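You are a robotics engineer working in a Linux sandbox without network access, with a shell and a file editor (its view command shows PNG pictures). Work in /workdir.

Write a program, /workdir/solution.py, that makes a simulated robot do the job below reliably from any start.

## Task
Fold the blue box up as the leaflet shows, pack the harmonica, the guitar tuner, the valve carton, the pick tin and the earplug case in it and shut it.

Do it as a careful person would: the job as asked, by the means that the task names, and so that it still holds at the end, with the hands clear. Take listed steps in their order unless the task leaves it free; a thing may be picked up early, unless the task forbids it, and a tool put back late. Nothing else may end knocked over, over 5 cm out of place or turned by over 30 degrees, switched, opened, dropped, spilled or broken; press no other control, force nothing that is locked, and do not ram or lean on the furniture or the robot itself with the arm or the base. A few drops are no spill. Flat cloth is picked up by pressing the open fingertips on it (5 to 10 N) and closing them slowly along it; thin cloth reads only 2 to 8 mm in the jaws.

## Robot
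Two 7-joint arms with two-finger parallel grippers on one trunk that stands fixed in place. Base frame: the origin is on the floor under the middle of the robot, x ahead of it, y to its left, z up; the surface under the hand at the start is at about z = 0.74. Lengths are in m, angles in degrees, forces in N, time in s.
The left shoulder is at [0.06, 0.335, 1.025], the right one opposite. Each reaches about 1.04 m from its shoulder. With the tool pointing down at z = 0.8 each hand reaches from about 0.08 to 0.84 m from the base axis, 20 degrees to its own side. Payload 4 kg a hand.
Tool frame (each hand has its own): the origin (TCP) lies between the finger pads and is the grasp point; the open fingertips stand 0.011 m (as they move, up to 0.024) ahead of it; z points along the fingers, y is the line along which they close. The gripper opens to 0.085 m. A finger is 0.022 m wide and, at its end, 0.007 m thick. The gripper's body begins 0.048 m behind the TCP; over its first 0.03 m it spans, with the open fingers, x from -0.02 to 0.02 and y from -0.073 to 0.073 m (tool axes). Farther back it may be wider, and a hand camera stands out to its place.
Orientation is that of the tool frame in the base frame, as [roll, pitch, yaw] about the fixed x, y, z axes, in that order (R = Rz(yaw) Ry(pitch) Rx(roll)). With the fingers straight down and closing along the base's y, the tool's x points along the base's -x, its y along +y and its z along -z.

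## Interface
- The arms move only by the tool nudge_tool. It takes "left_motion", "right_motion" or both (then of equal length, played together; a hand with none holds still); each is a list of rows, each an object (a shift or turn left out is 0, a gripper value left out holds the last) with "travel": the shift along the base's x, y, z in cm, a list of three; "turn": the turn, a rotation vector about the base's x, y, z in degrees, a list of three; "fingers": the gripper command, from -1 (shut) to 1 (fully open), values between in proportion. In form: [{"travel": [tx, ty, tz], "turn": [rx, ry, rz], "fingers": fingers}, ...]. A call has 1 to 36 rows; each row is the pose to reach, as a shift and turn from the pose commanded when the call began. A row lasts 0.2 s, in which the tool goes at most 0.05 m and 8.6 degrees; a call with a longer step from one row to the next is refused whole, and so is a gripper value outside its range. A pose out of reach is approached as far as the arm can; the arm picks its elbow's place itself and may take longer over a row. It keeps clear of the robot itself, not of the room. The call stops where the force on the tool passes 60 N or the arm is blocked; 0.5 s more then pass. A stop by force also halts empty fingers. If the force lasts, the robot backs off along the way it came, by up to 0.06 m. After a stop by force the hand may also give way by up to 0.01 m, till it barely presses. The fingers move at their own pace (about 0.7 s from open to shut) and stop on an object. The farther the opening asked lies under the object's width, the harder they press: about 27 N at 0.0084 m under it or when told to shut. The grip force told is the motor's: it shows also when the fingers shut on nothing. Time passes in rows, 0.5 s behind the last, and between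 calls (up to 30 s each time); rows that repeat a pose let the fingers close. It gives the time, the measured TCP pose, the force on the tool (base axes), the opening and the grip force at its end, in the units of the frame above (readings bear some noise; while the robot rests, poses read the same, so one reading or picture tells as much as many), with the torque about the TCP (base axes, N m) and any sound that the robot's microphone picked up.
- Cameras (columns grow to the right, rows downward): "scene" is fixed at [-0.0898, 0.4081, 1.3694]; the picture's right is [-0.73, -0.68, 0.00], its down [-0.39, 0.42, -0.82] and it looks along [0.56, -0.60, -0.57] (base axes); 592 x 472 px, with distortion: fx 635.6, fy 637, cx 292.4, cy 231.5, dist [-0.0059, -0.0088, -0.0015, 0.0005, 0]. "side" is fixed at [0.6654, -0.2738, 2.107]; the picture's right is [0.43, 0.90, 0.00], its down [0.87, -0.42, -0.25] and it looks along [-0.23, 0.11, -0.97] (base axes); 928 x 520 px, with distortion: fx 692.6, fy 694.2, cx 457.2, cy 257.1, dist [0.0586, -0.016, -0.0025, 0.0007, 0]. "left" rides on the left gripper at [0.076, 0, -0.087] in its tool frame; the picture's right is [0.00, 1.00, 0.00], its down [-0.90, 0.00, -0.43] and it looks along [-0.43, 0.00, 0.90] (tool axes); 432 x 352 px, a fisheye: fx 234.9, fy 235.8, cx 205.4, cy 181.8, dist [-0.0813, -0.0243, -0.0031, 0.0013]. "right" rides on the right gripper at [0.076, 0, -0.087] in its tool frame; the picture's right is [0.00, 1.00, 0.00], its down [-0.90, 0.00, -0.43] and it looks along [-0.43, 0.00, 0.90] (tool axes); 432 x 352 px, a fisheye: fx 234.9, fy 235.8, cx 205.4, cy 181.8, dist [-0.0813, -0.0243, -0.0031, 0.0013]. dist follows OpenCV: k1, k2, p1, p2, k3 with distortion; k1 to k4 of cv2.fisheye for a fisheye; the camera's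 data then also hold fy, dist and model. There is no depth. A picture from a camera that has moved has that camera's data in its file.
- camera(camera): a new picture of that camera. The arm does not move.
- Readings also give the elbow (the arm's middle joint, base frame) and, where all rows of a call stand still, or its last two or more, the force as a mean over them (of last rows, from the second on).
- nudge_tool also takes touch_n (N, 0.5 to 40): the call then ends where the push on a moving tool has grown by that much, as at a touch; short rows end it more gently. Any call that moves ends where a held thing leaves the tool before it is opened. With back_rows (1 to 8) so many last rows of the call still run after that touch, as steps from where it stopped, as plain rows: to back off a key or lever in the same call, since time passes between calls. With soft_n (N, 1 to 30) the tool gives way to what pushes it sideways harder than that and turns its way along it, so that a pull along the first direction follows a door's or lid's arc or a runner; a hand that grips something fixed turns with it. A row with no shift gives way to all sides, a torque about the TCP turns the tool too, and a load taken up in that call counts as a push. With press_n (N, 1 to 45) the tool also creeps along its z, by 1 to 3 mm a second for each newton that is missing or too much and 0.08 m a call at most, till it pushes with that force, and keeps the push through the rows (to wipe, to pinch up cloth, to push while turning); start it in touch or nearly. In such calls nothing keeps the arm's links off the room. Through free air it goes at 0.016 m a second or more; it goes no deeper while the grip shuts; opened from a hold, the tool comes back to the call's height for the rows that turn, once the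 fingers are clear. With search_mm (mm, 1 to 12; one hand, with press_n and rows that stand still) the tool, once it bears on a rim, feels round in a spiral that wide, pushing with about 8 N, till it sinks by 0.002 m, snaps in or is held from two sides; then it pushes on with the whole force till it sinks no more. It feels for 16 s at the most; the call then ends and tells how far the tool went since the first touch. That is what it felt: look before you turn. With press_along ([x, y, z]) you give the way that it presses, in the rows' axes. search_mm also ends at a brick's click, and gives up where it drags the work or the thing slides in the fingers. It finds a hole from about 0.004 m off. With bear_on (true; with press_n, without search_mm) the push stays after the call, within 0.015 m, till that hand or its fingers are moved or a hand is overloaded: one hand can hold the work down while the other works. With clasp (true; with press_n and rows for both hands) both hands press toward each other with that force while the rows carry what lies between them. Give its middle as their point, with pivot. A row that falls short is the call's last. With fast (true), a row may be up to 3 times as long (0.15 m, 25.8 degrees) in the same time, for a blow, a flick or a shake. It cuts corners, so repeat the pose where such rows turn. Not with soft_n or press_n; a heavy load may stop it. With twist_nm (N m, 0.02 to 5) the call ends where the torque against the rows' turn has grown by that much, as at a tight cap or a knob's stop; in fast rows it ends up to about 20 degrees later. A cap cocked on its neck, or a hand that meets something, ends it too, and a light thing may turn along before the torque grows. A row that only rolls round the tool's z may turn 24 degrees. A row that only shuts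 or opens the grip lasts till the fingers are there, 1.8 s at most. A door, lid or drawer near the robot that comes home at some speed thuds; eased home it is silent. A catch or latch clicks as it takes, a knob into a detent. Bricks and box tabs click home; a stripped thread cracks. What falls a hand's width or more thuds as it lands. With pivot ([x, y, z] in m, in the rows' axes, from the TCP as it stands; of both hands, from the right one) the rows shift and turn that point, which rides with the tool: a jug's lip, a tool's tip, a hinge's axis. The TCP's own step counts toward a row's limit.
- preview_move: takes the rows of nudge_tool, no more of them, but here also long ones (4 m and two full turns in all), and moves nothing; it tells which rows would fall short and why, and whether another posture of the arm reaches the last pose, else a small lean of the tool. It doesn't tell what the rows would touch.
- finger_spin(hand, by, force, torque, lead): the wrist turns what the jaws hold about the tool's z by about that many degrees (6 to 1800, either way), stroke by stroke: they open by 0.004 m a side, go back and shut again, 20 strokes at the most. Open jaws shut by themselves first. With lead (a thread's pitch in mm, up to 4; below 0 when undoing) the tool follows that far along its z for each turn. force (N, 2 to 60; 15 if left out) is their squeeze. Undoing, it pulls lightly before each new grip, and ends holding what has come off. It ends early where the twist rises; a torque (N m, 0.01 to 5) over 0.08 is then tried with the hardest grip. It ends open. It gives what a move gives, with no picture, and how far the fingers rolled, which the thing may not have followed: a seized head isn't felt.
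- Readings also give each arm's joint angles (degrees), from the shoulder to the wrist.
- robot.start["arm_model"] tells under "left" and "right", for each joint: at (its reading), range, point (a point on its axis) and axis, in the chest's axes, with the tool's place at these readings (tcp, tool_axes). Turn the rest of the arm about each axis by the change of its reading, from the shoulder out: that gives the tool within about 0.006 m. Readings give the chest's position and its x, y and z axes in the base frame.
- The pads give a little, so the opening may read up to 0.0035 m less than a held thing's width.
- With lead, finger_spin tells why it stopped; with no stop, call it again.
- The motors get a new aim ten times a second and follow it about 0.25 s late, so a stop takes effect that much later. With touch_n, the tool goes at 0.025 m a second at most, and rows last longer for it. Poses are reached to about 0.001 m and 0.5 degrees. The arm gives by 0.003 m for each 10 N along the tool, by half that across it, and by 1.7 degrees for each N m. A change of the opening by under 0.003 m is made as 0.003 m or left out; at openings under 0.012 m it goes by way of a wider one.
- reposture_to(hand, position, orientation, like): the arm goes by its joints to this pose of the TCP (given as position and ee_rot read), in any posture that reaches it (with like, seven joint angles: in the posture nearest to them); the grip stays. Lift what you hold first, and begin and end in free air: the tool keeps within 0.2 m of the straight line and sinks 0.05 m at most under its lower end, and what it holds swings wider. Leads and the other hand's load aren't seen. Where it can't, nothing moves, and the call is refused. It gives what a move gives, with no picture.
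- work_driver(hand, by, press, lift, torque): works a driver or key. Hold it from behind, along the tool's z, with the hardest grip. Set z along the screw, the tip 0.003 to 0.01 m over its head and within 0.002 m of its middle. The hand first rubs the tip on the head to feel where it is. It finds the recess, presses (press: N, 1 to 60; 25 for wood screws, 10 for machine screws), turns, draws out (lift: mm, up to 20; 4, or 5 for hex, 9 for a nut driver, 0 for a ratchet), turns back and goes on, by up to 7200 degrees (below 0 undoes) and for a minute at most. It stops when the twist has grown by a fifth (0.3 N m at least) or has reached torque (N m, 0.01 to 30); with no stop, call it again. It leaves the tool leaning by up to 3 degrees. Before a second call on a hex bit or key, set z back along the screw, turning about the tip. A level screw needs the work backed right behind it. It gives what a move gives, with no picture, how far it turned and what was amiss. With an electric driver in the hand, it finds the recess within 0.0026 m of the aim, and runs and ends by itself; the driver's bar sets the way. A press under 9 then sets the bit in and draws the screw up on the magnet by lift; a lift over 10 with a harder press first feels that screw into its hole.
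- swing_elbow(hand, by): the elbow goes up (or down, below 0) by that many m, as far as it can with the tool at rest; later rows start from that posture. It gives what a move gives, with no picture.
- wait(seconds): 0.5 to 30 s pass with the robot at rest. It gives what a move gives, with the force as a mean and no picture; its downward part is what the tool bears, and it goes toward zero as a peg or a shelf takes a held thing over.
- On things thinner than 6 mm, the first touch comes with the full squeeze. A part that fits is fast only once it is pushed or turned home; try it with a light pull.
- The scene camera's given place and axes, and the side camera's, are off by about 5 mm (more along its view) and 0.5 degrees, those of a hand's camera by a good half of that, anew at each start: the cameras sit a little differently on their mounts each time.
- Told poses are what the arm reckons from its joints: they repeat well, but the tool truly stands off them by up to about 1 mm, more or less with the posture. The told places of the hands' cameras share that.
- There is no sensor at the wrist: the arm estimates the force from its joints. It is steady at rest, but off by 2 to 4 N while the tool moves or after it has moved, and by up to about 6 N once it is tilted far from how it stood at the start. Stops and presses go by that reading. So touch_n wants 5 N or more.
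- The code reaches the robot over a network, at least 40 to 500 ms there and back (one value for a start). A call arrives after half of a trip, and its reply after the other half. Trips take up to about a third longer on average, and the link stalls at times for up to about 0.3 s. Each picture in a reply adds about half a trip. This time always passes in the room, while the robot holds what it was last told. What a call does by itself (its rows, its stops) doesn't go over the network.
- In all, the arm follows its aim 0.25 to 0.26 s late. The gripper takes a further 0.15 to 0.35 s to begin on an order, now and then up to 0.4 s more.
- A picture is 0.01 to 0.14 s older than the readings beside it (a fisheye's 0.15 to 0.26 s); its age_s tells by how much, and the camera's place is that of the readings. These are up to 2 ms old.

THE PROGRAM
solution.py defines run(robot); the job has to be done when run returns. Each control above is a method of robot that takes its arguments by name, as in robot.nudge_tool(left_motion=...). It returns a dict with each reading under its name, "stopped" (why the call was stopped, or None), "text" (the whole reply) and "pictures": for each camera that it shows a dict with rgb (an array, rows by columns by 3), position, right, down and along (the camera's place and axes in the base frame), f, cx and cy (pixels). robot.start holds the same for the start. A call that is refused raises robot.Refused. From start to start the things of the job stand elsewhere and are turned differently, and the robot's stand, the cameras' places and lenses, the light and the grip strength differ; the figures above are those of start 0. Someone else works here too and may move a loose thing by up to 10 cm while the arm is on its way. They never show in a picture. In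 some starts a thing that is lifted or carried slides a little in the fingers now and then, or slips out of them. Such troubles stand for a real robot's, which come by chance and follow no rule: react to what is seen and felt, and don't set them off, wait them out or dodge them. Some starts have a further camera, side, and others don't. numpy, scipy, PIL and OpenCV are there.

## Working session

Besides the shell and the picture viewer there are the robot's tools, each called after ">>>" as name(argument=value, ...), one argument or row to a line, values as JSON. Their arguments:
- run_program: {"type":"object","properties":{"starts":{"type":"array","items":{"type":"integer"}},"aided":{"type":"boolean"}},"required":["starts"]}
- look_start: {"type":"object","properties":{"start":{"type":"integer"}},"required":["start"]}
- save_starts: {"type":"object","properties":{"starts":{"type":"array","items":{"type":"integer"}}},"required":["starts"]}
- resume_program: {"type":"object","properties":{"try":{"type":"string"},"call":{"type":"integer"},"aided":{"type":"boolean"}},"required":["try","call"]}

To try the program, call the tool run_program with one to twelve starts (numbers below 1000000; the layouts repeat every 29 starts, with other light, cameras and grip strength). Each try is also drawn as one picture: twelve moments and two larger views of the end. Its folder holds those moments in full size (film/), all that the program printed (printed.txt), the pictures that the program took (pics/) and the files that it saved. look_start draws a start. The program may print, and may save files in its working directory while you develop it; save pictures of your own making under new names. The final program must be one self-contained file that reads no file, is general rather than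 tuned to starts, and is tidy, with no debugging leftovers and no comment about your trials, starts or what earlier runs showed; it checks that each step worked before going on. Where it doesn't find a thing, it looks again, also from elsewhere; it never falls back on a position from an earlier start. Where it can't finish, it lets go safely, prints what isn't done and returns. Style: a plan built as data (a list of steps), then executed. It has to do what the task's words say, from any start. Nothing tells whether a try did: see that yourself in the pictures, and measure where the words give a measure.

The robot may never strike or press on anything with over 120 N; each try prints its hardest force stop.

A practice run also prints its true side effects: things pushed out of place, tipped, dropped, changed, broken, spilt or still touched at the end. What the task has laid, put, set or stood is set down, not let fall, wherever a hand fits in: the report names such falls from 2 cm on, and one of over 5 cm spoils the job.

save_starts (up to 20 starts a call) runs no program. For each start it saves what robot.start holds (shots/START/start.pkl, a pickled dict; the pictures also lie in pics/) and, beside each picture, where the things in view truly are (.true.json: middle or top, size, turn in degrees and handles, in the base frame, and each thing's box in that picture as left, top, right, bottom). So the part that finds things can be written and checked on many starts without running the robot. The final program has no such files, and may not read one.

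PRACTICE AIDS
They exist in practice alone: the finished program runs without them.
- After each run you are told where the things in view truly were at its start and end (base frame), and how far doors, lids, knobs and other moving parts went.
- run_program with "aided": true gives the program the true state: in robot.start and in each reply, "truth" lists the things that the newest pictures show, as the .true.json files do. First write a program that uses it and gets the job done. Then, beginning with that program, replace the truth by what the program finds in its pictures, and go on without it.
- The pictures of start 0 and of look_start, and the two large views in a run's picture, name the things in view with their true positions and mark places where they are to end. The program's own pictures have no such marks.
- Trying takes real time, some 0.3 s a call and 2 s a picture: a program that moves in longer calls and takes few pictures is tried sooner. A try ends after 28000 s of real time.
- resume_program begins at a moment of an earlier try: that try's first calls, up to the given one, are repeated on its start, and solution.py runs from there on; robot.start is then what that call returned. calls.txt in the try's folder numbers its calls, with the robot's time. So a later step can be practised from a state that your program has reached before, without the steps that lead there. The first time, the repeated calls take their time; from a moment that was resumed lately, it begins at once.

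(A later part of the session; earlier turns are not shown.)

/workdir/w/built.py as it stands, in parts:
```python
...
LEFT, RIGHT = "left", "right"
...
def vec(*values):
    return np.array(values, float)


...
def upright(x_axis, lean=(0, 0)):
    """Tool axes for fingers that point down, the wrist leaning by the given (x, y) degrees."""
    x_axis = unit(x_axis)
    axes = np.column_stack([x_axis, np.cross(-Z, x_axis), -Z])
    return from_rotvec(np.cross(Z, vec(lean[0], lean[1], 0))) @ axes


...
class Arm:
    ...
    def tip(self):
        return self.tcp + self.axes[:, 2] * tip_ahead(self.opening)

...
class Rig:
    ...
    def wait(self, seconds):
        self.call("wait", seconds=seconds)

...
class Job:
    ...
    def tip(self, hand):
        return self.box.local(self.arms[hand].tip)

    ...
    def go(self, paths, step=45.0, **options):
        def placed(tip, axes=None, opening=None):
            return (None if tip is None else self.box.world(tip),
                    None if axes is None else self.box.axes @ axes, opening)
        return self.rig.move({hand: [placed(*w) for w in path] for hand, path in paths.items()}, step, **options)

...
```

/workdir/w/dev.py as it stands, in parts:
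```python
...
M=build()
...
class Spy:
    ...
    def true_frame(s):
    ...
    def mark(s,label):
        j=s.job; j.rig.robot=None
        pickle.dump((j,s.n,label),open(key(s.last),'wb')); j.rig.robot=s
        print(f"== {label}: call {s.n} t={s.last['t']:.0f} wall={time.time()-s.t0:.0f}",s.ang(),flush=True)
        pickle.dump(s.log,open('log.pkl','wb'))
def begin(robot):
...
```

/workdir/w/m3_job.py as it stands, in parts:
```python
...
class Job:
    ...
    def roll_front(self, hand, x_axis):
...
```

>>> resume_program(
  try="021_start1",
  call=60,
  aided=true,
)

```text
start 1: the program ran to its end; ended at 284 s after 44 calls; force stops 0; side effects: spares box is still touched; picture: runs/024_start1/film.png
truly, at the start (base frame, m): blue box middle [0.434, -0.176, 0.741], turned -176.0 degrees; harmonica middle [0.406, 0.305, 0.749], turned 7.0 degrees; blue box inside top [0.434, -0.178, 0.743], turned -176.0 degrees; guitar tuner middle [0.484, 0.14, 0.748], turned -130.0 degrees; valve carton middle [0.27, 0.057, 0.752], turned -149.0 degrees; pick tin middle [0.391, 0.123, 0.749], turned -12.0 degrees; earplug case middle [0.267, 0.257, 0.749], turned -154.0 degrees; orange t-shirt middle [0.615, 0.445, 0.778], its own corners (two of the hem, then the upper outer ends) [[0.603, 0.426, 0.745], [0.612, 0.477, 0.746], [0.585, 0.533, 0.745], [0.676, 0.395, 0.745]], the middle of its top edge [0.608, 0.47, 0.813], 18% lying open; card tray middle [0.615, 0.455, 0.762], turned -90.0 degrees; blue box front wall middle [0.426, -0.068, 0.741], turned to -0.0 degrees (shut 90.0, open 0.0); blue box wall top middle [0.424, -0.038, 0.741], turned to -0.0 degrees (shut 90.0, open 0.0); folded orange t-shirt middle [0.363, 0.49, 0.771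], turned -89.0 degrees; blue box inner wall middle [0.422, -0.009, 0.741], turned to -0.0 degrees (shut 90.0, open 0.0); blue box left front ear middle [0.549, -0.06, 0.741], turned to -0.0 degrees (shut 90.0, open 0.0); blue box left side middle [0.557, -0.167, 0.741], turned to 0.0 degrees (shut 90.0, open 0.0); folded orange t-shirt middle [0.373, 0.495, 0.75], turned -91.0 degrees
truly, at the end (base frame, m): blue box middle [0.439, -0.179, 0.741], turned -177.0 degrees; harmonica middle [0.406, 0.305, 0.749], turned 7.0 degrees; blue box inside top [0.439, -0.181, 0.743], turned -177.0 degrees; guitar tuner middle [0.484, 0.14, 0.748], turned -130.0 degrees; valve carton middle [0.27, 0.057, 0.752], turned -149.0 degrees; pick tin middle [0.391, 0.123, 0.749], turned -12.0 degrees; earplug case middle [0.267, 0.257, 0.749], turned -154.0 degrees; blue box inner wall middle [0.434, -0.086, 0.8], turned to 91.8 degrees (shut 90.0, open 0.0); blue box back wall middle [0.445, -0.287, 0.742], turned to 0.3 degrees (shut 90.0, open 0.0); blue box right back ear middle [0.374, -0.261, 0.77], turned to 88.9 degrees (shut 90.0, open 0.0); blue box left back ear middle [0.512, -0.254, 0.769], turned to 87.6 degrees (shut 90.0, open 0.0); blue box wall top middle [0.432, -0.063, 0.786], turned to 13.1 degrees (shut 90.0, open 0.0); blue box left side middle [0.537, -0.173, 0.768], turned to 87.2 degrees (shut 90.0, open 0.0); blue box right side middle [0.341, -0.184, 0.768], turned to 86.1 degrees (shut 90.0, open 0.0); blue box front wall middle [0.433, -0.081, 0.763], turned to 52.0 degrees (shut 90.0, open 0.0); blue box right front ear middle [0.366, -0.104, 0.77], turned to 88.1 degrees (shut 90.0, open 0.0)
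truly, parts that move: blue box front wall turns from 90 (shut) to 0 (open) degrees: -0 at the start, -0.1 to 90.5 on the way, 52 at the end; blue box wall top turns from 90 (shut) to 0 (open) degrees: -0 at the start, -0 to 29.9 on the way, 13.1 at the end; blue box inner wall turns from 90 (shut) to 0 (open) degrees: -0 at the start, -0 to 153.3 on the way, 91.8 at the end; blue box left front ear turns from 90 (shut) to 0 (open) degrees: -0 at the start, -0 to 90.4 on the way, 89.9 at the end; blue box left side turns from 90 (shut) to 0 (open) degrees: 0 at the start, 0 to 87.9 on the way, 87.2 at the end; blue box back wall turns from 90 (shut) to 0 (open) degrees: 0.2 at the start, 0.2 to 0.3 on the way, 0.3 at the end; blue box right front ear turns from 90 (shut) to 0 (open) degrees: 88.4 at the start, 88.1 to 90.1 on the way, 88.1 at the end; blue box right back ear turns from 90 (shut) to 0 (open) degrees: 89 at the start, 88.9 to 89 on the way, 88.9 at the end
fw=2 iw=47 lfe=86 ls=88 rs=86 wt=13
75  L[  -0.6 -158.1   14.4] F[ 0 -3  3] box[-0.6  0.4]-0 iw=68 lfe=86 ls=88 rfe=88 wt=15
76  L[  -0.5 -154.2   14.2] F[ 1 -8  7] box[-0.6  0.4]-0 iw=74 lfe=86 ls=88 rfe=88 wt=14
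77  L[  -0.3 -148.9   21.6] F[  0 -10   1] box[-0.6  0.4]-0 fw=7 iw=85 lfe=86 ls=88 rfe=88 wt=15
78  L[  -0.5 -144.    25. ] F[-1 -8  1] box[-0.6  0.4]-0 fw=12 iw=100 lfe=86 ls=88 rfe=88 wt=15
79  L[  -0.1 -135.3   19.8] F[ 1 -4  3] box[-0.6  0.4]-0 fw=2 iw=125 lfe=86 ls=88 rfe=88 wt=13
80  L[   0.1 -130.    10.1] F[ 0 -2  5] box[-0.6  0.4]-0 iw=151 lfe=86 ls=88 rfe=88 wt=11
81  box[-0.6  0.4]-0 iw=153 lfe=86 ls=88 rfe=88 wt=10
82  L[  -0.1 -163.    21. ] F[0 1 0] box[-0.6  0.4]-0 iw=91 ls=88 rfe=88 rs=86 wt=4
== creased: call 84 t=247 wall=54 iw=91 ls=88 rfe=88 rs=86 wt=4
85  L[   0.8 -157.8    3.3] F[1 1 0] box[-0.  -0.2]-0 iw=91 lfe=86 ls=88 rfe=88 wt=4
86  L[  -0.  -157.7   -0.8] F[ 0 -1  5] box[-0.  -0.2]-0 iw=91 lfe=86 ls=88 rfe=88 wt=4
87  L[  -0.6 -154.3   -0.9] F[  3 -17  12] box[-0.  -0.2]-0 iw=93 lfe=86 ls=88 rfe=88 wt=2
88  L[  -0.7 -150.7   15.5] F[  1 -18   2] box[-0.  -0.2]-0 fw=15 iw=98 lfe=86 ls=88 rfe=88 wt=5
89  L[  -1.  -135.1   41.2] F[  2 -16  12] box[0.  0.8]-0 fw=44 iw=95 lfe=86 ls=88 rfe=88 wt=5
90  L[ -1. -92.  59.] F[ 4 -3 26] box[0.  0.8]-0 fw=90 iw=92 lfe=90 ls=87 rfe=90 wt=3
91  box[-1.   0.9]-0 fw=90 iw=92 lfe=90 ls=87 rfe=90 wt=3
92  L[  -0.  -145.1   36.2] F[1 0 2] box[-1.   0.9]-0 fw=41 iw=92 lfe=86 ls=87 rfe=88 wt=3
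== front: call 93 t=265 wall=75 fw=41 iw=92 lfe=86 ls=87 rfe=88 wt=3
94  L[  0.2 -97.7  52.2] F[2 0 0] w85.3 box[-0.4  0.2]-0 fw=41 iw=92 lfe=86 ls=87 rfe=88 wt=3
95  L[  0.5 -52.7  70.5] F[ 1 -3 -1] w85.3 box[-0.4  0.2]-0 fw=89 iw=92 lfe=90 ls=87 rfe=90 wt=3
96  L[  0.6 -64.3  52.4] F[ 3 -2  0] w45.1 box[-0.4  0.2]-0 fw=88 iw=92 lfe=89 ls=87 rfe=89 wt=3
97  L[  0.4 -63.9  48. ] F[ 3 -2  0] w41.6 box[-0.4  0.2]-0 fw=89 iw=95 lfe=90 ls=87 rfe=90 wt=4
98  L[ -0.8 -64.7  42.7] F[-1 -2  3] w36.3 box[-0.4  0.2]-0 fw=90 iw=109 lfe=90 ls=86 rfe=90 wt=5
99  L[ -0.6 -70.3  36.3] F[ 2 -5  6] w27.5 box[-0.4  0.2]-0 fw=90 iw=130 lfe=90 ls=86 rfe=90 wt=8
100  L[ -0.6 -73.5  35.7] F[ 3 -6 15] w23.5 box[-0.4  0.2]-0 fw=90 iw=130 lfe=90 rfe=90 rs=86 wt=17
101  L[ -1.  -74.6  33.4] F[ 0  0 12] w16.8 box[-0.4  0.2]-0 fw=90 iw=127 lfe=90 rfe=90 rs=87 wt=30
102  L[ -0.6 -74.5 103.2] F[0 2 0] w39.9 box[-0.4  0.2]-0 fw=52 iw=92 ls=87 rfe=88 rs=86 wt=13
== roll: call 104 t=284 wall=100 fw=52 iw=92 ls=87 rfe=88 rs=86 wt=13
```

```bash
cd /workdir; cat > w/p.sh <<'E'
#!/bin/bash
# print the part of the newest run's log that the reply cuts off
d=$(ls -d /workdir/runs/*/ | tail -1); head -c -${1:-2900} $d/printed.txt | cut -c1-190
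E
chmod +x w/p.sh; w/p.sh
```

```text
resumed after ears
== nudged: call 68 t=218 wall=20 ls=88 rfe=88 rs=86
69  L[   0.2 -210.6    4. ] F[1 1 1] box[-0.6  0.4]-0 ls=
```

```bash
cd /workdir; ls; ls w; cat w/m1_rig.py
```

```text
pics
runs
shots
solution.py
start0
w
__pycache__
a.png
b.png
built.py
c.png
cam.py
d.png
dev.py
lib.py
logs
m1_rig.py
m3_job.py
mont.py
p.sh
states
tr.py
"""Folds a roll-end mailer box from its flat blank, packs five things in it and shuts it.

Lengths are in mm and angles in degrees. The box frame has its origin on the table under
the middle of the box's floor, x toward the near side wall, y toward the lid and z up.
"""
import cv2
import numpy as np
from scipy.optimize import least_squares
from scipy.spatial.transform import Rotation

LEFT, RIGHT = "left", "right"
HANDS = (LEFT, RIGHT)
X, Y, Z = np.eye(3)


class Failed(Exception):
    """A step could not be done."""


def vec(*values):
    return np.array(values, float)


def unit(v):
    return np.asarray(v, float) / np.linalg.norm(v)


def sin(degrees):
    return np.sin(np.radians(degrees))


def cos(degrees):
    return np.cos(np.radians(degrees))


def wrap(degrees, period=360.0):
    return (degrees + period / 2) % period - period / 2


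def turn(axis, degrees):
    return Rotation.from_rotvec(unit(axis) * np.radians(degrees)).as_matrix()


def rotvec(matrix):
    return Rotation.from_matrix(matrix).as_rotvec(degrees=True)


def from_rotvec(degrees):
    return Rotation.from_rotvec(degrees, degrees=True).as_matrix()


def upright(x_axis, lean=(0, 0)):
    """Tool axes for fingers that point down, the wrist leaning by the given (x, y) degrees."""
    x_axis = unit(x_axis)
    axes = np.column_stack([x_axis, np.cross(-Z, x_axis), -Z])
    return from_rotvec(np.cross(Z, vec(lean[0], lean[1], 0))) @ axes


def heading_and_lean(axes):
    """The inverse of upright."""
    up = -axes[:, 2]
    lean = up[:2] / max(np.linalg.norm(up[:2]), 1e-9) * np.degrees(np.arccos(np.clip(up[2], -1, 1)))
    x_axis = from_rotvec(-np.cross(Z, vec(*lean, 0))) @ axes[:, 0]
    return np.degrees(np.arctan2(x_axis[1], x_axis[0])), lean


class Frame:
    """A place and heading on the table."""

    def __init__(self, origin, yaw):
        self.origin, self.yaw, self.axes = vec(*origin), float(yaw), turn(Z, yaw)

    def world(self, points):
        return np.asarray(points, float) @ self.axes.T + self.origin

    def local(self, points):
        return (np.asarray(points, float) - self.origin) @ self.axes

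    def moved(self, shift, yaw=0.0):
        return Frame(self.world(vec(shift[0], shift[1], 0)), self.yaw + yaw)


# ---------------------------------------------------------------------------- the robot

FULL_OPENING = 85.0
FINGER_HALF_WIDTH = 11.0
FINGER_THICKNESS = 7.0
TIP_TO_WRIST = 333.0
WRIST_REACH = (262.0, 705.0)
GIVE = vec(0.55, 0.55, 0.45)  # mm that the fingertip yields for each N
SLACK_ROLL = {LEFT: -15.0, RIGHT: 18.0}  # the tool's heading, against the arm's, with the last joint centred


def tip_ahead(opening):
    """How far the fingertips stand ahead of the TCP."""
    return np.sqrt(57.5 ** 2 - (opening / 2 - 5.6) ** 2) - 33.0


class Arm:
    """One arm's commanded pose, last readings and kinematics, in the base frame."""

    def __init__(self, name, start):
        self.name = name
        self.shoulder = (vec(*start["chest position"]) + start["arm_model"][name]["point"][1]) * 1000
        self.read(start)
        self.aim_tcp, self.aim_axes, self.aim_opening = self.tcp, self.axes, min(self.opening, FULL_OPENING)

    def read(self, reply):
        self.tcp = vec(*reply[self.name + "_position"]) * 1000
        self.axes = Rotation.from_euler("xyz", reply[self.name + "_ee_rot"], degrees=True).as_matrix()
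        self.force = vec(*reply[self.name + "_force"])
        self.opening = reply[self.name + "_grip_width"] * 1000
        self.joints = vec(*reply[self.name + "_joint angles"])

    @property
    def tip(self):
        return self.tcp + self.axes[:, 2] * tip_ahead(self.opening)

    @property
    def aim_tip(self):
        return self.aim_tcp + self.aim_axes[:, 2] * tip_ahead(self.aim_opening)

    def stretch(self, tip, axes):
        """The distance from the shoulder to the wrist."""
        return np.linalg.norm(tip - axes[:, 2] * TIP_TO_WRIST - self.shoulder)

    def slack_heading(self, tip, axes):
        out = tip - axes[:, 2] * TIP_TO_WRIST - self.shoulder
        return np.degrees(np.arctan2(out[1], out[0])) + SLACK_ROLL[self.name]

    def roll(self, tip, axes):
        """About how far the last joint stands off the middle of its range."""
        return wrap(heading_and_lean(axes)[0] - self.slack_heading(tip, axes))

    def within_reach(self, tip, axes, about=None):
        """The given tool axes, tilted (about an axis, if one is given) no more than the wrist needs."""
        about = np.cross(Z, tip - self.shoulder) if about is None else about
        options = [turn(about, sign * angle) @ axes for angle in range(0, 41) for sign in (1, -1)]
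        stretches = np.array([self.stretch(tip, option) for option in options])
        return options[np.argmin(np.abs(stretches - np.clip(stretches, *WRIST_REACH)))]

    def halfway(self, first, second):
        """The pose between two others by which the last joint keeps off its stop."""
        lean = (heading_and_lean(first[1])[1] + heading_and_lean(second[1])[1]) / 2
        a, b = (self.slack_heading(*pose) + self.roll(*pose) for pose in (first, second))
        tip, middle = (first[0] + second[0]) / 2, (a + b) / 2
        return tip, self.within_reach(tip, upright(vec(cos(middle), sin(middle), 0), lean))


class Rig:
    """Moves the fingertips along paths. A waypoint is (tip, tool axes, opening); None keeps a value."""

    def __init__(self, robot):
        self.robot = robot
        self.arms = {name: Arm(name, robot.start) for name in HANDS}
        self.sounds = []

    def call(self, control, **arguments):
        reply = getattr(self.robot, control)(**arguments)
        if LEFT + "_position" in reply:
            for arm in self.arms.values():
                arm.read(reply)
        self.sounds += [line for line in reply["text"].splitlines() if line.startswith("sound")]
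        return reply

    def wait(self, seconds):
        self.call("wait", seconds=seconds)

    def reposture(self, hand, tip, axes, like):
        arm = self.arms[hand]
        tcp = tip - axes[:, 2] * tip_ahead(arm.aim_opening)
        self.call("reposture_to", hand=hand, position=(tcp / 1000).tolist(), like=list(like),
                  orientation=Rotation.from_matrix(axes).as_euler("xyz", degrees=True).tolist())
        arm.aim_tcp, arm.aim_axes = arm.tcp, arm.axes

    def rows(self, hand, path, step):
        arm = self.arms[hand]
        tcp, axes, opening = arm.aim_tcp, arm.aim_axes, arm.aim_opening
        rows = []
        for waypoint in path:
            tip, new_axes, new_opening = (list(waypoint) + [None, None])[:3]
            new_axes = axes if new_axes is None else new_axes
            opening = opening if new_opening is None else new_opening
            ahead = tip_ahead(opening)
            start = tcp + axes[:, 2] * ahead
            tip = start if tip is None else tip
            spin = rotvec(new_axes @ axes.T)
            length = np.linalg.norm(tip - start) + np.radians(np.linalg.norm(spin)) * ahead
            count = max(1, int(np.ceil(max(length / step, np.linalg.norm(spin) / 8.0))))
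            for part in np.arange(1, count + 1) / count:
                row_axes = from_rotvec(spin * part) @ axes
                rows.append((start + (tip - start) * part - row_axes[:, 2] * ahead, row_axes, opening))
            tcp, axes = rows[-1][:2]
        return rows

    def move(self, paths, step=45.0, **options):
        """Plays the hands' paths together. Returns why the motion stopped early, or None."""
        rows = {hand: self.rows(hand, path, step) for hand, path in paths.items()}
        count = max(map(len, rows.values()))
        for first in range(0, count, 36):
            parts = {hand: [r[min(k, len(r) - 1)] for k in range(first, min(first + 36, count))]
                     for hand, r in rows.items()}
            motions = {hand + "_motion": [self.row(self.arms[hand], *row) for row in part]
                       for hand, part in parts.items()}
            reply = self.call("nudge_tool", **motions, **options)
            stopped = reply["stopped"] or ("out of reach" if "out of reach" in reply["text"] else None)
            for hand, part in parts.items():
                arm = self.arms[hand]
                arm.aim_tcp, arm.aim_axes, arm.aim_opening = part[-1]
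            if stopped:
                for hand, arm in self.arms.items():
                    if reply["stopped"] or hand + " hand out of reach" in reply["text"]:
                        arm.aim_tcp, arm.aim_axes = arm.tcp, arm.axes
                return stopped
        return None

    @staticmethod
    def row(arm, tcp, axes, opening):
        return {"travel": ((tcp - arm.aim_tcp) / 10).tolist(),
                "turn": rotvec(axes @ arm.aim_axes.T).tolist(),
                "fingers": float(np.clip(2 * opening / FULL_OPENING - 1, -1, 1))}
```

```bash
cd /workdir; cat w/m3_job.py; cat w/dev.py; cat solution.py
```

```text
# ---------------------------------------------------------------------------- the job

BOARD = 3.2
SAFE_HEIGHT = 110.0
HOME = {LEFT: (vec(480, 200, 990), (-15, 28, -45, 82, 20, 76, 60)),
        RIGHT: (vec(480, -230, 990), (-20, 28, -50, 85, 22, 76, 60))}


class Job:
    def __init__(self, robot):
        self.rig = Rig(robot)
        self.arms = self.rig.arms
        self.box = None
        self.table = {LEFT: 739.5, RIGHT: 739.3}

    # -- motion in the box frame

    def tip(self, hand):
        return self.box.local(self.arms[hand].tip)

    def aim(self, hand):
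        return self.box.local(self.arms[hand].aim_tip)

    def axes(self, hand):
        return self.box.axes.T @ self.arms[hand].aim_axes

    def force(self, hand):
        return self.arms[hand].force @ self.box.axes

    def reachable(self, hand, tip, axes, about=None):
        about = None if about is None else self.box.axes @ about
        return self.box.axes.T @ self.arms[hand].within_reach(self.box.world(tip), self.box.axes @ axes, about)

    def go(self, paths, step=45.0, **options):
        def placed(tip, axes=None, opening=None):
            return (None if tip is None else self.box.world(tip),
                    None if axes is None else self.box.axes @ axes, opening)
        return self.rig.move({hand: [placed(*w) for w in path] for hand, path in paths.items()}, step, **options)

    def over(self, hand, tip, axes, opening=0.0, height=SAFE_HEIGHT):
        """A path that rises, crosses above the box and comes down to the given pose."""
        poses = []
        for spot, tool in ((self.aim(hand), self.axes(hand)), (tip, axes)):
            spot = vec(spot[0], spot[1], max(spot[2], height))
            poses.append((spot, self.reachable(hand, spot, tool)))
        middle, tool = self.arms[hand].halfway(*((self.box.world(s), self.box.axes @ t) for s, t in poses))
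        return [poses[0], (self.box.local(middle), self.box.axes.T @ tool, opening), poses[1], (tip, axes)]

    def home(self):
        for hand, (tip, joints) in HOME.items():
            self.rig.reposture(hand, tip, upright(-Y if hand == LEFT else Y), joints)

    def hold_path(self, hand, spot, axes):
        axes = self.reachable(hand, vec(*spot, BOARD), axes)
        return self.over(hand, vec(*spot, BOARD + 8 + tip_drop(axes)), axes)

    def bear(self, hand, force):
        tip = self.aim(hand)
        tip[2] = BOARD + tip_drop(self.axes(hand))
        self.go({hand: [(tip,), (tip - GIVE * Z * force,)]}, step=5)

    def press_edge(self, hand, edge, out, force):
        """Slides the fingertip along the table against a panel's cut edge until it pushes hard enough.

        Returns how far the aim then lies from the spot where the edge was first met.
        """
        spot = edge + corner_offset(self.axes(hand), out)
        self.go({hand: [(spot + out * 7 + Z * 3,)]}, step=15)
        idle = self.force(hand)
        self.go({hand: [(spot + out * 7 - Z * 4,)]}, step=4)
        spot[2] = self.tip(hand)[2]
        outward = unit((self.box.local(self.arms[hand].shoulder) - spot) * (1, 1, 0)) @ -out
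        inward = -out - Z * 0.25 * max(outward, 0.0)
        self.go({hand: [(spot - Z * 3,), (spot - Z * 3 + inward * (0.6 * force + 2),)]}, step=5)
        for _ in range(4):
            missing = force - (self.force(hand) - idle) @ out
            if missing < 2.0:
                break
            self.go({hand: [(self.aim(hand) + inward * missing * 0.9,)]}, step=5)
        return self.aim(hand) + Z * 3 - edge - corner_offset(self.axes(hand), out)

    def lift_edge(self, hand, hinge, out, length, axes, first=32):
        """Raises a flat panel to 60 degrees by friction on its cut edge.

        The first, short lift sets the crease, so that in the second the finger stands well under the edge.
        """
        edge = hinge + out * length
        strain = self.press_edge(hand, edge, out, 14.0)
        arc = [hinge + out * length * cos(a) + Z * length * sin(a) + strain for a in range(4, first + 1, 4)]
        self.go({hand: self.corner_path(hand, arc, axes, out)}, step=4.5)
        self.go({hand: [(self.tip(hand) + out * 16,)]})
        strain = self.press_edge(hand, edge, out, 8.0)
        return [hinge + out * length * cos(a) + Z * length * (sin(a) - sin(10))
                + strain * np.interp(a, (25, 60), (1, 0.4)) for a in (15, 22, 30, 40, 50, 60)]

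    def corner_path(self, hand, points, axes, out):
        """Waypoints that carry the fingers' leading lower edge through the points."""
        path = []
        for point in points:
            tool = self.reachable(hand, point, axes, about=out)
            path.append((point + corner_offset(tool, out), tool))
        return path

    def fold_flap(self, hand, hinge, out, length, angle, seconds, axes):
        lift = self.lift_edge(hand, hinge, out, length, axes)
        radius = length - 12
        over = [hinge + Z * BOARD / 2 + radius * (out * cos(a) + Z * sin(a))
                + (BOARD / 2 - 3.5) * (out * sin(a) - Z * cos(a)) for a in np.linspace(90, angle, 6)]
        self.go({hand: self.corner_path(hand, lift, axes, out)}, step=7)
        self.go({hand: self.corner_path(hand, over, axes, out)}, step=10)
        self.rig.wait(seconds)
        self.go({hand: self.corner_path(hand, over[-2::-2] + [hinge + out * 20 + Z * (length + 10)], axes, out)}, step=20)

    def edge_path(self, hand, hinge, out, length, axes):
        return self.over(hand, *self.corner_path(hand, [hinge + out * (length + 7) + Z * 8], axes, out)[0])

    def fold_ear(self, hand, sx, sy, angle, seconds, axes):
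        hinge = vec(96.6 * sx, 78.2 * sy, 22)
        axes = self.reachable(hand, hinge, axes)

        def spot(a, clear=0.0):
            along, normal = vec(-sx * sin(a), sy * cos(a), 0), vec(sx * cos(a), sy * sin(a), 0)
            half = FINGER_HALF_WIDTH * abs(axes[:, 0] @ normal) + FINGER_THICKNESS * abs(axes[:, 1] @ normal)
            return hinge + along * 38 + normal * (BOARD / 2 + half + clear)
        self.go({hand: self.over(hand, spot(0, 22), axes, height=80)})
        self.go({hand: [(spot(a),) for a in np.linspace(0, angle, 11)]}, step=14)
        self.rig.wait(seconds)
        self.go({hand: [(spot(a),) for a in np.linspace(angle, 65, 5)[1:]] + [(spot(65) + Z * 55,)]}, step=25)

    def nudge_side(self, hand, sx, axes):
        out = X * sx
        spot = lambda x: self.corner_path(hand, [vec(x * sx, -20, 32)], axes, out)[0]
        self.go({hand: self.over(hand, *spot(118), height=80) + [spot(104)]})
        self.go({hand: [spot(94)] * 6 + [spot(108)]}, step=6)

    def crease_roll(self, hand, axes, seconds=8):
        hinge, length = vec(0, -138.5, 0), 54.0

        def follow(points, step):
            self.go({hand: self.corner_path(hand, [vec(0, *p) for p in points], axes, -Y)}, step=step)
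        strain = self.press_edge(hand, hinge - Y * length, -Y, 14.0)
        arc = [hinge + length * (Z * sin(a) - Y * cos(a)) + strain for a in range(4, 53, 4)]
        self.go({hand: self.corner_path(hand, arc, axes, -Y)}, step=4.5)
        self.go({hand: [(self.tip(hand) - Y * 32,)] + self.corner_path(hand, [hinge - Y * (length + 5) + Z * 2], axes, -Y)}, step=25)
        follow(((-185, 3), (-177, 15), (-169, 22), (-162, 25)), 8)
        follow(((-153, 20), (-146, 12)), 6)
        for point in ((-137, 12), (-131, 22), (-126, 25), (-122, 19), (-120, 6)):
            follow([point], 5)
        self.rig.wait(seconds)
        follow(((-128, 18), (-138, 22), (-152, 20)), 12)

    def raise_front(self, hand, axes, seconds=6):
        hinge, length = vec(0, -81.6, 0), 58.5
        strain = self.press_edge(hand, hinge - Y * length, -Y, 11.0)
        for part in ((5, 12, 20), (30, 45), (60, 75, 86)):
            arc = [hinge + np.interp(a, (0, 50), (length, 53)) * (Z * sin(a) - Y * cos(a)) - Z * np.interp(a, (0, 55, 80), (0, 0, 10))
                   + strain * np.interp(a, (20, 60, 80), (1, 0.3, 0)) for a in part]
            self.go({hand: self.corner_path(hand, arc, axes, -Y)}, step=6)
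        self.rig.wait(seconds)
        self.go({hand: self.corner_path(hand, [vec(0, -135, 35)], axes, -Y)}, step=15)

    def jaws(self, outer, inner, x_axis):
        across = inner - outer
        return ((outer + inner) / 2, upright(x_axis, (0, -np.degrees(np.arctan2(across[2], across[1])))),
                np.linalg.norm(across))

    def roll_front(self, hand, x_axis):
        wide = FULL_OPENING * vec(0, cos(45), sin(45))
        start = vec(0, -128, 22)
        self.go({hand: self.over(hand, *self.jaws(start, start + wide, x_axis), height=130)})
        up = [vec(0, -81.6, 1.6) + 38 * vec(0, -cos(a), sin(a)) for a in (45, 60, 75, 88)]
        self.go({hand: [self.jaws(o, o + wide, x_axis) for o in up]}, step=10)
        for outer_z, roll in ((40, 85), (40, 100), (38, 120), (34, 145), (28, 165)):
            self.go({hand: [self.jaws(vec(0, -82.5, outer_z), on_inner_wall(90, roll, 32, 0), x_axis)]}, step=8)
        self.go({hand: [(vec(0, -78, 24), upright(x_axis), 0.0)] * 4}, step=8)


def on_inner_wall(wall, roll, radius, clear):
    """A point off the inner wall's outer face, for given angles of the front wall and the roll."""
    def along(angle):
        return Z * sin(angle) - Y * cos(angle)
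    return (vec(0, -81.6, BOARD / 2) + 53 * along(wall) + 6.8 * along(wall + roll / 2) + radius * along(wall + roll)
            + (BOARD / 2 + clear) * along(wall + roll - 90))


def tip_drop(axes):
    """How far the closed fingers' lowest corner lies under the middle of their tip."""
    return FINGER_HALF_WIDTH * abs(axes[2, 0]) + 4.0 * abs(axes[2, 1])


def corner_offset(axes, out):
    """From the closed fingers' lower edge that faces against `out` to the middle of their tip."""
    return out * FINGER_HALF_WIDTH * abs(axes[:, 0] @ out) + Z * tip_drop(axes)
"""development harness: builds the program from its parts, logs, saves and restores state"""
import pickle, os, sys, time, types, glob, numpy as np
np.set_printoptions(precision=1,suppress=True,linewidth=200)
def build():
    src=''.join(open(f).read() for f in sorted(glob.glob('/workdir/w/m[0-9]_*.py')))
    m=types.ModuleType('M'); sys.modules['M']=m; exec(compile(src,'/workdir/w/built.py','exec'),m.__dict__)
    open('/workdir/w/built.py','w').write(src); return m
M=build()
def key(o): return '/workdir/w/states/%.1f_%s.pkl'%(o['t'],'_'.join('%.1f'%x for x in o['left_joint angles'][:3]+o['right_joint angles'][:3]))
def nearest(o):
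    v=lambda f:np.array([float(x) for x in os.path.basename(f)[:-4].split('_')])
    want=v(key(o)); fs=glob.glob('/workdir/w/states/*.pkl'); d=[np.abs((v(f)-want)*[.1,1,1,1,1,1,1]).sum() for f in fs]
    if min(d)>1.0: print('STATE MISMATCH',min(d))
    return fs[int(np.argmin(d))]
class Spy:
    def __init__(s,robot):
        s.r=robot; s.start=robot.start; s.Refused=robot.Refused; s.n=0; s.T={}; s.fresh=set(); s.job=None; s.last=robot.start; s.log=[]; s.verbose=True; s.skip=(); s.note(robot.start); s.t0=time.time()
    def note(s,o):
        t=o.get('truth')
        if t is None: return
        s.fresh=set()
        for x in t: s.T[x['name']]=x; s.fresh.add(x['name'])
    def ang(s,skip=()):
        return ' '.join(f"{''.join(w[0] for w in n[9:].split()) if len(n[9:].split())>1 else n[9:]}={t['now']:.0f}" for n,t in sorted(s.T.items()) if n.startswith('blue box') and 'now' in t and n in s.fresh and abs(t['now'])>0.6 and not any(k in n for k in s.skip))
    def __getattr__(s,name):
        def f(**kw):
            o=getattr(s.r,name)(**kw); s.n+=1; s.note(o); j=s.job
            if 'left_position' in o: s.last=o
            if name!='camera' and 'left_position' in o and j is not None and j.box is not None:
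                hs=[h for h in M.HANDS if h+'_motion' in kw]
                txt=''
                for h in hs:
                    a=j.arms[h]; a.read(o)
                    txt+=f" {h[0].upper()}{j.tip(h)} F{np.round(j.force(h)).astype(int)}"+(f" w{a.opening:.1f}" if a.opening>0.5 else '')
                b=s.T.get('blue box')
                if b and 'blue box' in s.fresh: txt+=f" box{j.box.local(np.array(b['centre'])*1000)[:2]}{M.wrap(b['yaw']-j.box.yaw):.0f}"+(f"/tilt{b['tilt']}" if b['tilt'] else '')
                extra=[l[:110] for l in o['text'].split('\n') if l and not l.startswith(('t:','left_','right_','chest','left joints','right joints'))]
                if s.verbose or extra: print(f"{s.n}",txt,s.ang(),*extra,flush=True)
                s.log.append((name,kw,{k:v for k,v in o.items() if k not in('pictures','text')},{h:(j.arms[h].aim_tcp,j.arms[h].aim_axes) for h in M.HANDS}))
            return o
        return f
    def true_frame(s):
        b=s.T['blue box']; c=np.array(b['centre'])*1000; yaw=b['yaw']
        A=[];B=[]
        for n,p in (('back wall',(0,81.6)),('front wall',(0,-81.6)),('left side',(-96.6,0)),('right side',(96.6,0))):
            if 'blue box '+n in s.fresh: A.append(p); B.append(np.array(s.T['blue box '+n]['pivot'][:2])*1000)
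        if len(A)>=3:
            A=np.array(A+[(0,0)]);B=np.array(B+[c[:2]]);a=A-A.mean(0);b=B-B.mean(0)
            y=np.degrees(np.arctan2((a[:,0]*b[:,1]-a[:,1]*b[:,0]).sum(),(a*b).sum())); yaw=np.clip(M.wrap(y-yaw),-.5,.5)+yaw
            c[:2]=B.mean(0)-M.turn(M.Z,yaw)[:2,:2]@A.mean(0)
        return M.Frame([c[0],c[1],740.],yaw)
    def mark(s,label):
        j=s.job; j.rig.robot=None
        pickle.dump((j,s.n,label),open(key(s.last),'wb')); j.rig.robot=s
        print(f"== {label}: call {s.n} t={s.last['t']:.0f} wall={time.time()-s.t0:.0f}",s.ang(),flush=True)
        pickle.dump(s.log,open('log.pkl','wb'))
def begin(robot):
    s=Spy(robot)
    if robot.start['t']>0:
        j,s.n,label=pickle.load(open(nearest(robot.start),'rb')); j.rig.robot=s; print('resumed after',label)
    else:
        j=M.Job(s); label=None
    s.job=j
    return s,j,label
import sys; sys.path.insert(0,'/workdir/w')
from dev import *
globals().update({k:v for k,v in M.__dict__.items() if not k.startswith('__')})
def run(robot):
    s,j,label=begin(robot); s.skip=('back ear',)
    def look(): s.camera(camera='side'); j.box=s.true_frame()
    ax=upright(Y,(0,-2)); s.verbose=False
    j.nudge_side(LEFT,1,upright(-X)); j.nudge_side(LEFT,-1,upright(-X))
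    j.go({LEFT:j.edge_path(LEFT,vec(0,-140,0),-Y,52,ax)}); s.camera(camera='side'); s.camera(camera='scene'); s.camera(camera='left')
    s.mark('nudged'); s.verbose=True
    j.crease_roll(LEFT,ax); look(); s.camera(camera='scene'); s.mark('creased')
    j.raise_front(LEFT,ax); look(); s.mark('front')
    j.roll_front(LEFT,-X)
    j.go({LEFT:[(None,None,40)]*3+[(j.tip(LEFT)+Z*70,)]}); look(); s.camera(camera='left'); s.mark('roll')
```

```bash
cd /workdir; ls runs; ls runs/024_start1 runs/024_start1/pics; tail -40 runs/024_start1/printed.txt; cat w/p.sh; cat w/cam.py; nproc; free -g
```

```text
003_start0
004_start0
005_start0
006_start0
007_start0
008_start0
009_start0
010_start0
011_start0
012_start0
013_start1
014_start1
015_start1
016_start1
017_start1
018_start1
019_start1
020_start1
021_start1
022_start1
023_start1
024_start1
runs/024_start1:
calls.txt
film
film.png
log.pkl
pics
printed.txt
solution.py

runs/024_start1/pics:
080_side.json
080_side.png
087_side.json
087_side.png
088_scene.json
088_scene.png
089_left.json
089_left.png
106_side.json
106_side.png
107_scene.json
107_scene.png
117_side.json
117_side.png
128_side.json
128_side.png
129_left.json
129_left.png
resumed after ears
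== nudged: call 68 t=218 wall=20 ls=88 rfe=88 rs=86
69  L[   0.2 -210.6    4. ] F[1 1 1] box[-0.6  0.4]-0 ls=88 rfe=88 rs=86
70  L[   0.2 -209.7   -0.6] F[1 0 6] box[-0.6  0.4]-0 ls=88 rfe=88 rs=86
71  L[  -0.9 -203.9   -0.9] F[  1 -15  10] box[-0.6  0.4]-0 ls=88 rfe=88 rs=86
72  L[  -1.1 -176.9   45.9] F[ 1 -7 10] box[-0.6  0.4]-0 iw=48 lfe=86 ls=88 rs=86 wt=14
73  L[   0.5 -208.1    2.3] F[ 1 -1  1] box[-0.6  0.4]-0 iw=20 ls=88 rfe=88 rs=86 wt=1
74  L[  -0.8 -175.7   25.8] F[ 0 -4  2] box[-0.6  0.4]-0 fw=2 iw=47 lfe=86 ls=88 rs=86 wt=13
75  L[  -0.6 -158.1   14.4] F[ 0 -3  3] box[-0.6  0.4]-0 iw=68 lfe=86 ls=88 rfe=88 wt=15
76  L[  -0.5 -154.2   14.2] F[ 1 -8  7] box[-0.6  0.4]-0 iw=74 lfe=86 ls=88 rfe=88 wt=14
77  L[  -0.3 -148.9   21.6] F[  0 -10   1] box[-0.6  0.4]-0 fw=7 iw=85 lfe=86 ls=88 rfe=88 wt=15
78  L[  -0.5 -144.    25. ] F[-1 -8  1] box[-0.6  0.4]-0 fw=12 iw=100 lfe=86 ls=88 rfe=88 wt=15
79  L[  -0.1 -135.3   19.8] F[ 1 -4  3] box[-0.6  0.4]-0 fw=2 iw=125 lfe=86 ls=88 rfe=88 wt=13
80  L[   0.1 -130.    10.1] F[ 0 -2  5] box[-0.6  0.4]-0 iw=151 lfe=86 ls=88 rfe=88 wt=11
81  box[-0.6  0.4]-0 iw=153 lfe=86 ls=88 rfe=88 wt=10
82  L[  -0.1 -163.    21. ] F[0 1 0] box[-0.6  0.4]-0 iw=91 ls=88 rfe=88 rs=86 wt=4
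== creased: call 84 t=247 wall=54 iw=91 ls=88 rfe=88 rs=86 wt=4
85  L[   0.8 -157.8    3.3] F[1 1 0] box[-0.  -0.2]-0 iw=91 lfe=86 ls=88 rfe=88 wt=4
86  L[  -0.  -157.7   -0.8] F[ 0 -1  5] box[-0.  -0.2]-0 iw=91 lfe=86 ls=88 rfe=88 wt=4
87  L[  -0.6 -154.3   -0.9] F[  3 -17  12] box[-0.  -0.2]-0 iw=93 lfe=86 ls=88 rfe=88 wt=2
88  L[  -0.7 -150.7   15.5] F[  1 -18   2] box[-0.  -0.2]-0 fw=15 iw=98 lfe=86 ls=88 rfe=88 wt=5
89  L[  -1.  -135.1   41.2] F[  2 -16  12] box[0.  0.8]-0 fw=44 iw=95 lfe=86 ls=88 rfe=88 wt=5
90  L[ -1. -92.  59.] F[ 4 -3 26] box[0.  0.8]-0 fw=90 iw=92 lfe=90 ls=87 rfe=90 wt=3
91  box[-1.   0.9]-0 fw=90 iw=92 lfe=90 ls=87 rfe=90 wt=3
92  L[  -0.  -145.1   36.2] F[1 0 2] box[-1.   0.9]-0 fw=41 iw=92 lfe=86 ls=87 rfe=88 wt=3
== front: call 93 t=265 wall=75 fw=41 iw=92 lfe=86 ls=87 rfe=88 wt=3
94  L[  0.2 -97.7  52.2] F[2 0 0] w85.3 box[-0.4  0.2]-0 fw=41 iw=92 lfe=86 ls=87 rfe=88 wt=3
95  L[  0.5 -52.7  70.5] F[ 1 -3 -1] w85.3 box[-0.4  0.2]-0 fw=89 iw=92 lfe=90 ls=87 rfe=90 wt=3
96  L[  0.6 -64.3  52.4] F[ 3 -2  0] w45.1 box[-0.4  0.2]-0 fw=88 iw=92 lfe=89 ls=87 rfe=89 wt=3
97  L[  0.4 -63.9  48. ] F[ 3 -2  0] w41.6 box[-0.4  0.2]-0 fw=89 iw=95 lfe=90 ls=87 rfe=90 wt=4
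98  L[ -0.8 -64.7  42.7] F[-1 -2  3] w36.3 box[-0.4  0.2]-0 fw=90 iw=109 lfe=90 ls=86 rfe=90 wt=5
99  L[ -0.6 -70.3  36.3] F[ 2 -5  6] w27.5 box[-0.4  0.2]-0 fw=90 iw=130 lfe=90 ls=86 rfe=90 wt=8
100  L[ -0.6 -73.5  35.7] F[ 3 -6 15] w23.5 box[-0.4  0.2]-0 fw=90 iw=130 lfe=90 rfe=90 rs=86 wt=17
101  L[ -1.  -74.6  33.4] F[ 0  0 12] w16.8 box[-0.4  0.2]-0 fw=90 iw=127 lfe=90 rfe=90 rs=87 wt=30
102  L[ -0.6 -74.5 103.2] F[0 2 0] w39.9 box[-0.4  0.2]-0 fw=52 iw=92 ls=87 rfe=88 rs=86 wt=13
== roll: call 104 t=284 wall=100 fw=52 iw=92 ls=87 rfe=88 rs=86 wt=13
#!/bin/bash
# print the part of the newest run's log that the reply cuts off
d=$(ls -d /workdir/runs/*/ | tail -1); head -c -${1:-2900} $d/printed.txt | cut -c1-190
import json, cv2, numpy as np
def load(path):
    c=json.load(open(path.replace('.png','.json')))
    c={k:(np.array(v) if isinstance(v,list) else v) for k,v in c.items()}
    c['rgb']=cv2.imread(path)[:,:,::-1].copy()
    return c
def project(c,P):
    P=np.asarray(P,float); d=P-c['position']
    x=d@c['right']; y=d@c['down']; z=d@c['along']
    k=c.get('dist'); 
    if c.get('model')=='fisheye':
        r=np.hypot(x,y); th=np.arctan2(r,z); t2=th*th
        s=th*(1+t2*(k[0]+t2*(k[1]+t2*(k[2]+t2*k[3]))))/np.maximum(r,1e-9)
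        u,v=x*s,y*s; ok=th<1.25
    else:
        ok=z>0.01; z=np.maximum(z,0.01); a,b=x/z,y/z; r2=a*a+b*b
        if k is None: k=np.zeros(5)
        s=1+r2*(k[0]+r2*(k[1]+r2*k[4]))
        u=a*s+2*k[2]*a*b+k[3]*(r2+2*a*a); v=b*s+k[2]*(r2+2*b*b)+2*k[3]*a*b; ok&=r2<1.5
    return np.stack([u*c['f']+c['cx'],v*c.get('fy',c['f'])+c['cy']],-1),ok
def ortho(c,o,ex,ey,xr,yr,res):
    xs=np.arange(xr[0],xr[1],res); ys=np.arange(yr[1],yr[0],-res)
    P=np.asarray(o)+xs[None,:,None]*np.asarray(ex)+ys[:,None,None]*np.asarray(ey)
    uv,ok=project(c,P); uv[~ok]=-10
    return cv2.remap(c['rgb'],uv[...,0].astype('f4'),uv[...,1].astype('f4'),cv2.INTER_CUBIC)
def persp(c,f=500,w=900,h=700,flip=False):
    s=-1 if flip else 1
    return ortho(c,c['position']+c['along'],s*c['right'],-s*c['down'],(-w/2/f,w/2/f),(-h/2/f,h/2/f),1/f)
2
               total        used        free      shared  buff/cache   available
Mem:               3           0           3           0           0           3
Swap:              0           0           0
```

View /workdir/start0/pics/000_scene.png

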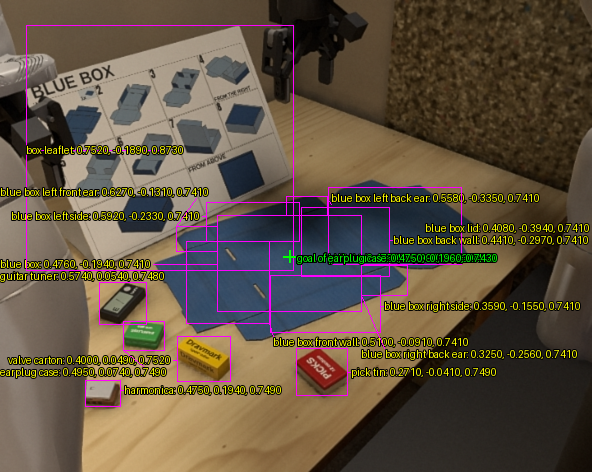

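```bash
cd /workdir; cat > solution.py <<'E'
import sys; sys.path.insert(0,'/workdir/w')
from dev import *
globals().update({k:v for k,v in M.__dict__.items() if not k.startswith('__')})
def run(robot):
    s,j,label=begin(robot); s.skip=('back ear',)
    def look(): s.camera(camera='side'); j.box=s.true_frame()
    look()
    j.roll_front(LEFT,-X)
    for k in range(2): j.rig.wait(3)
    s.camera(camera='scene');s.camera(camera='left'); look()
    for k in range(3):
        j.go({LEFT:[(vec(0,-74,30),upright(-X),28)]*3}); 
        j.go({LEFT:[(vec(0,-77,30),upright(-X),14),(vec(0,-78,26),upright(-X),0)]+[(None,None,0)]*4}); j.rig.wait(2)
    s.camera(camera='scene');s.camera(camera='left'); look(); s.mark('pinched')
    j.go({LEFT:[(None,None,40)]*3+[(j.tip(LEFT)+Z*70,)]}); look(); s.camera(camera='left'); s.mark('roll')
E
```

```text
(no output)
```

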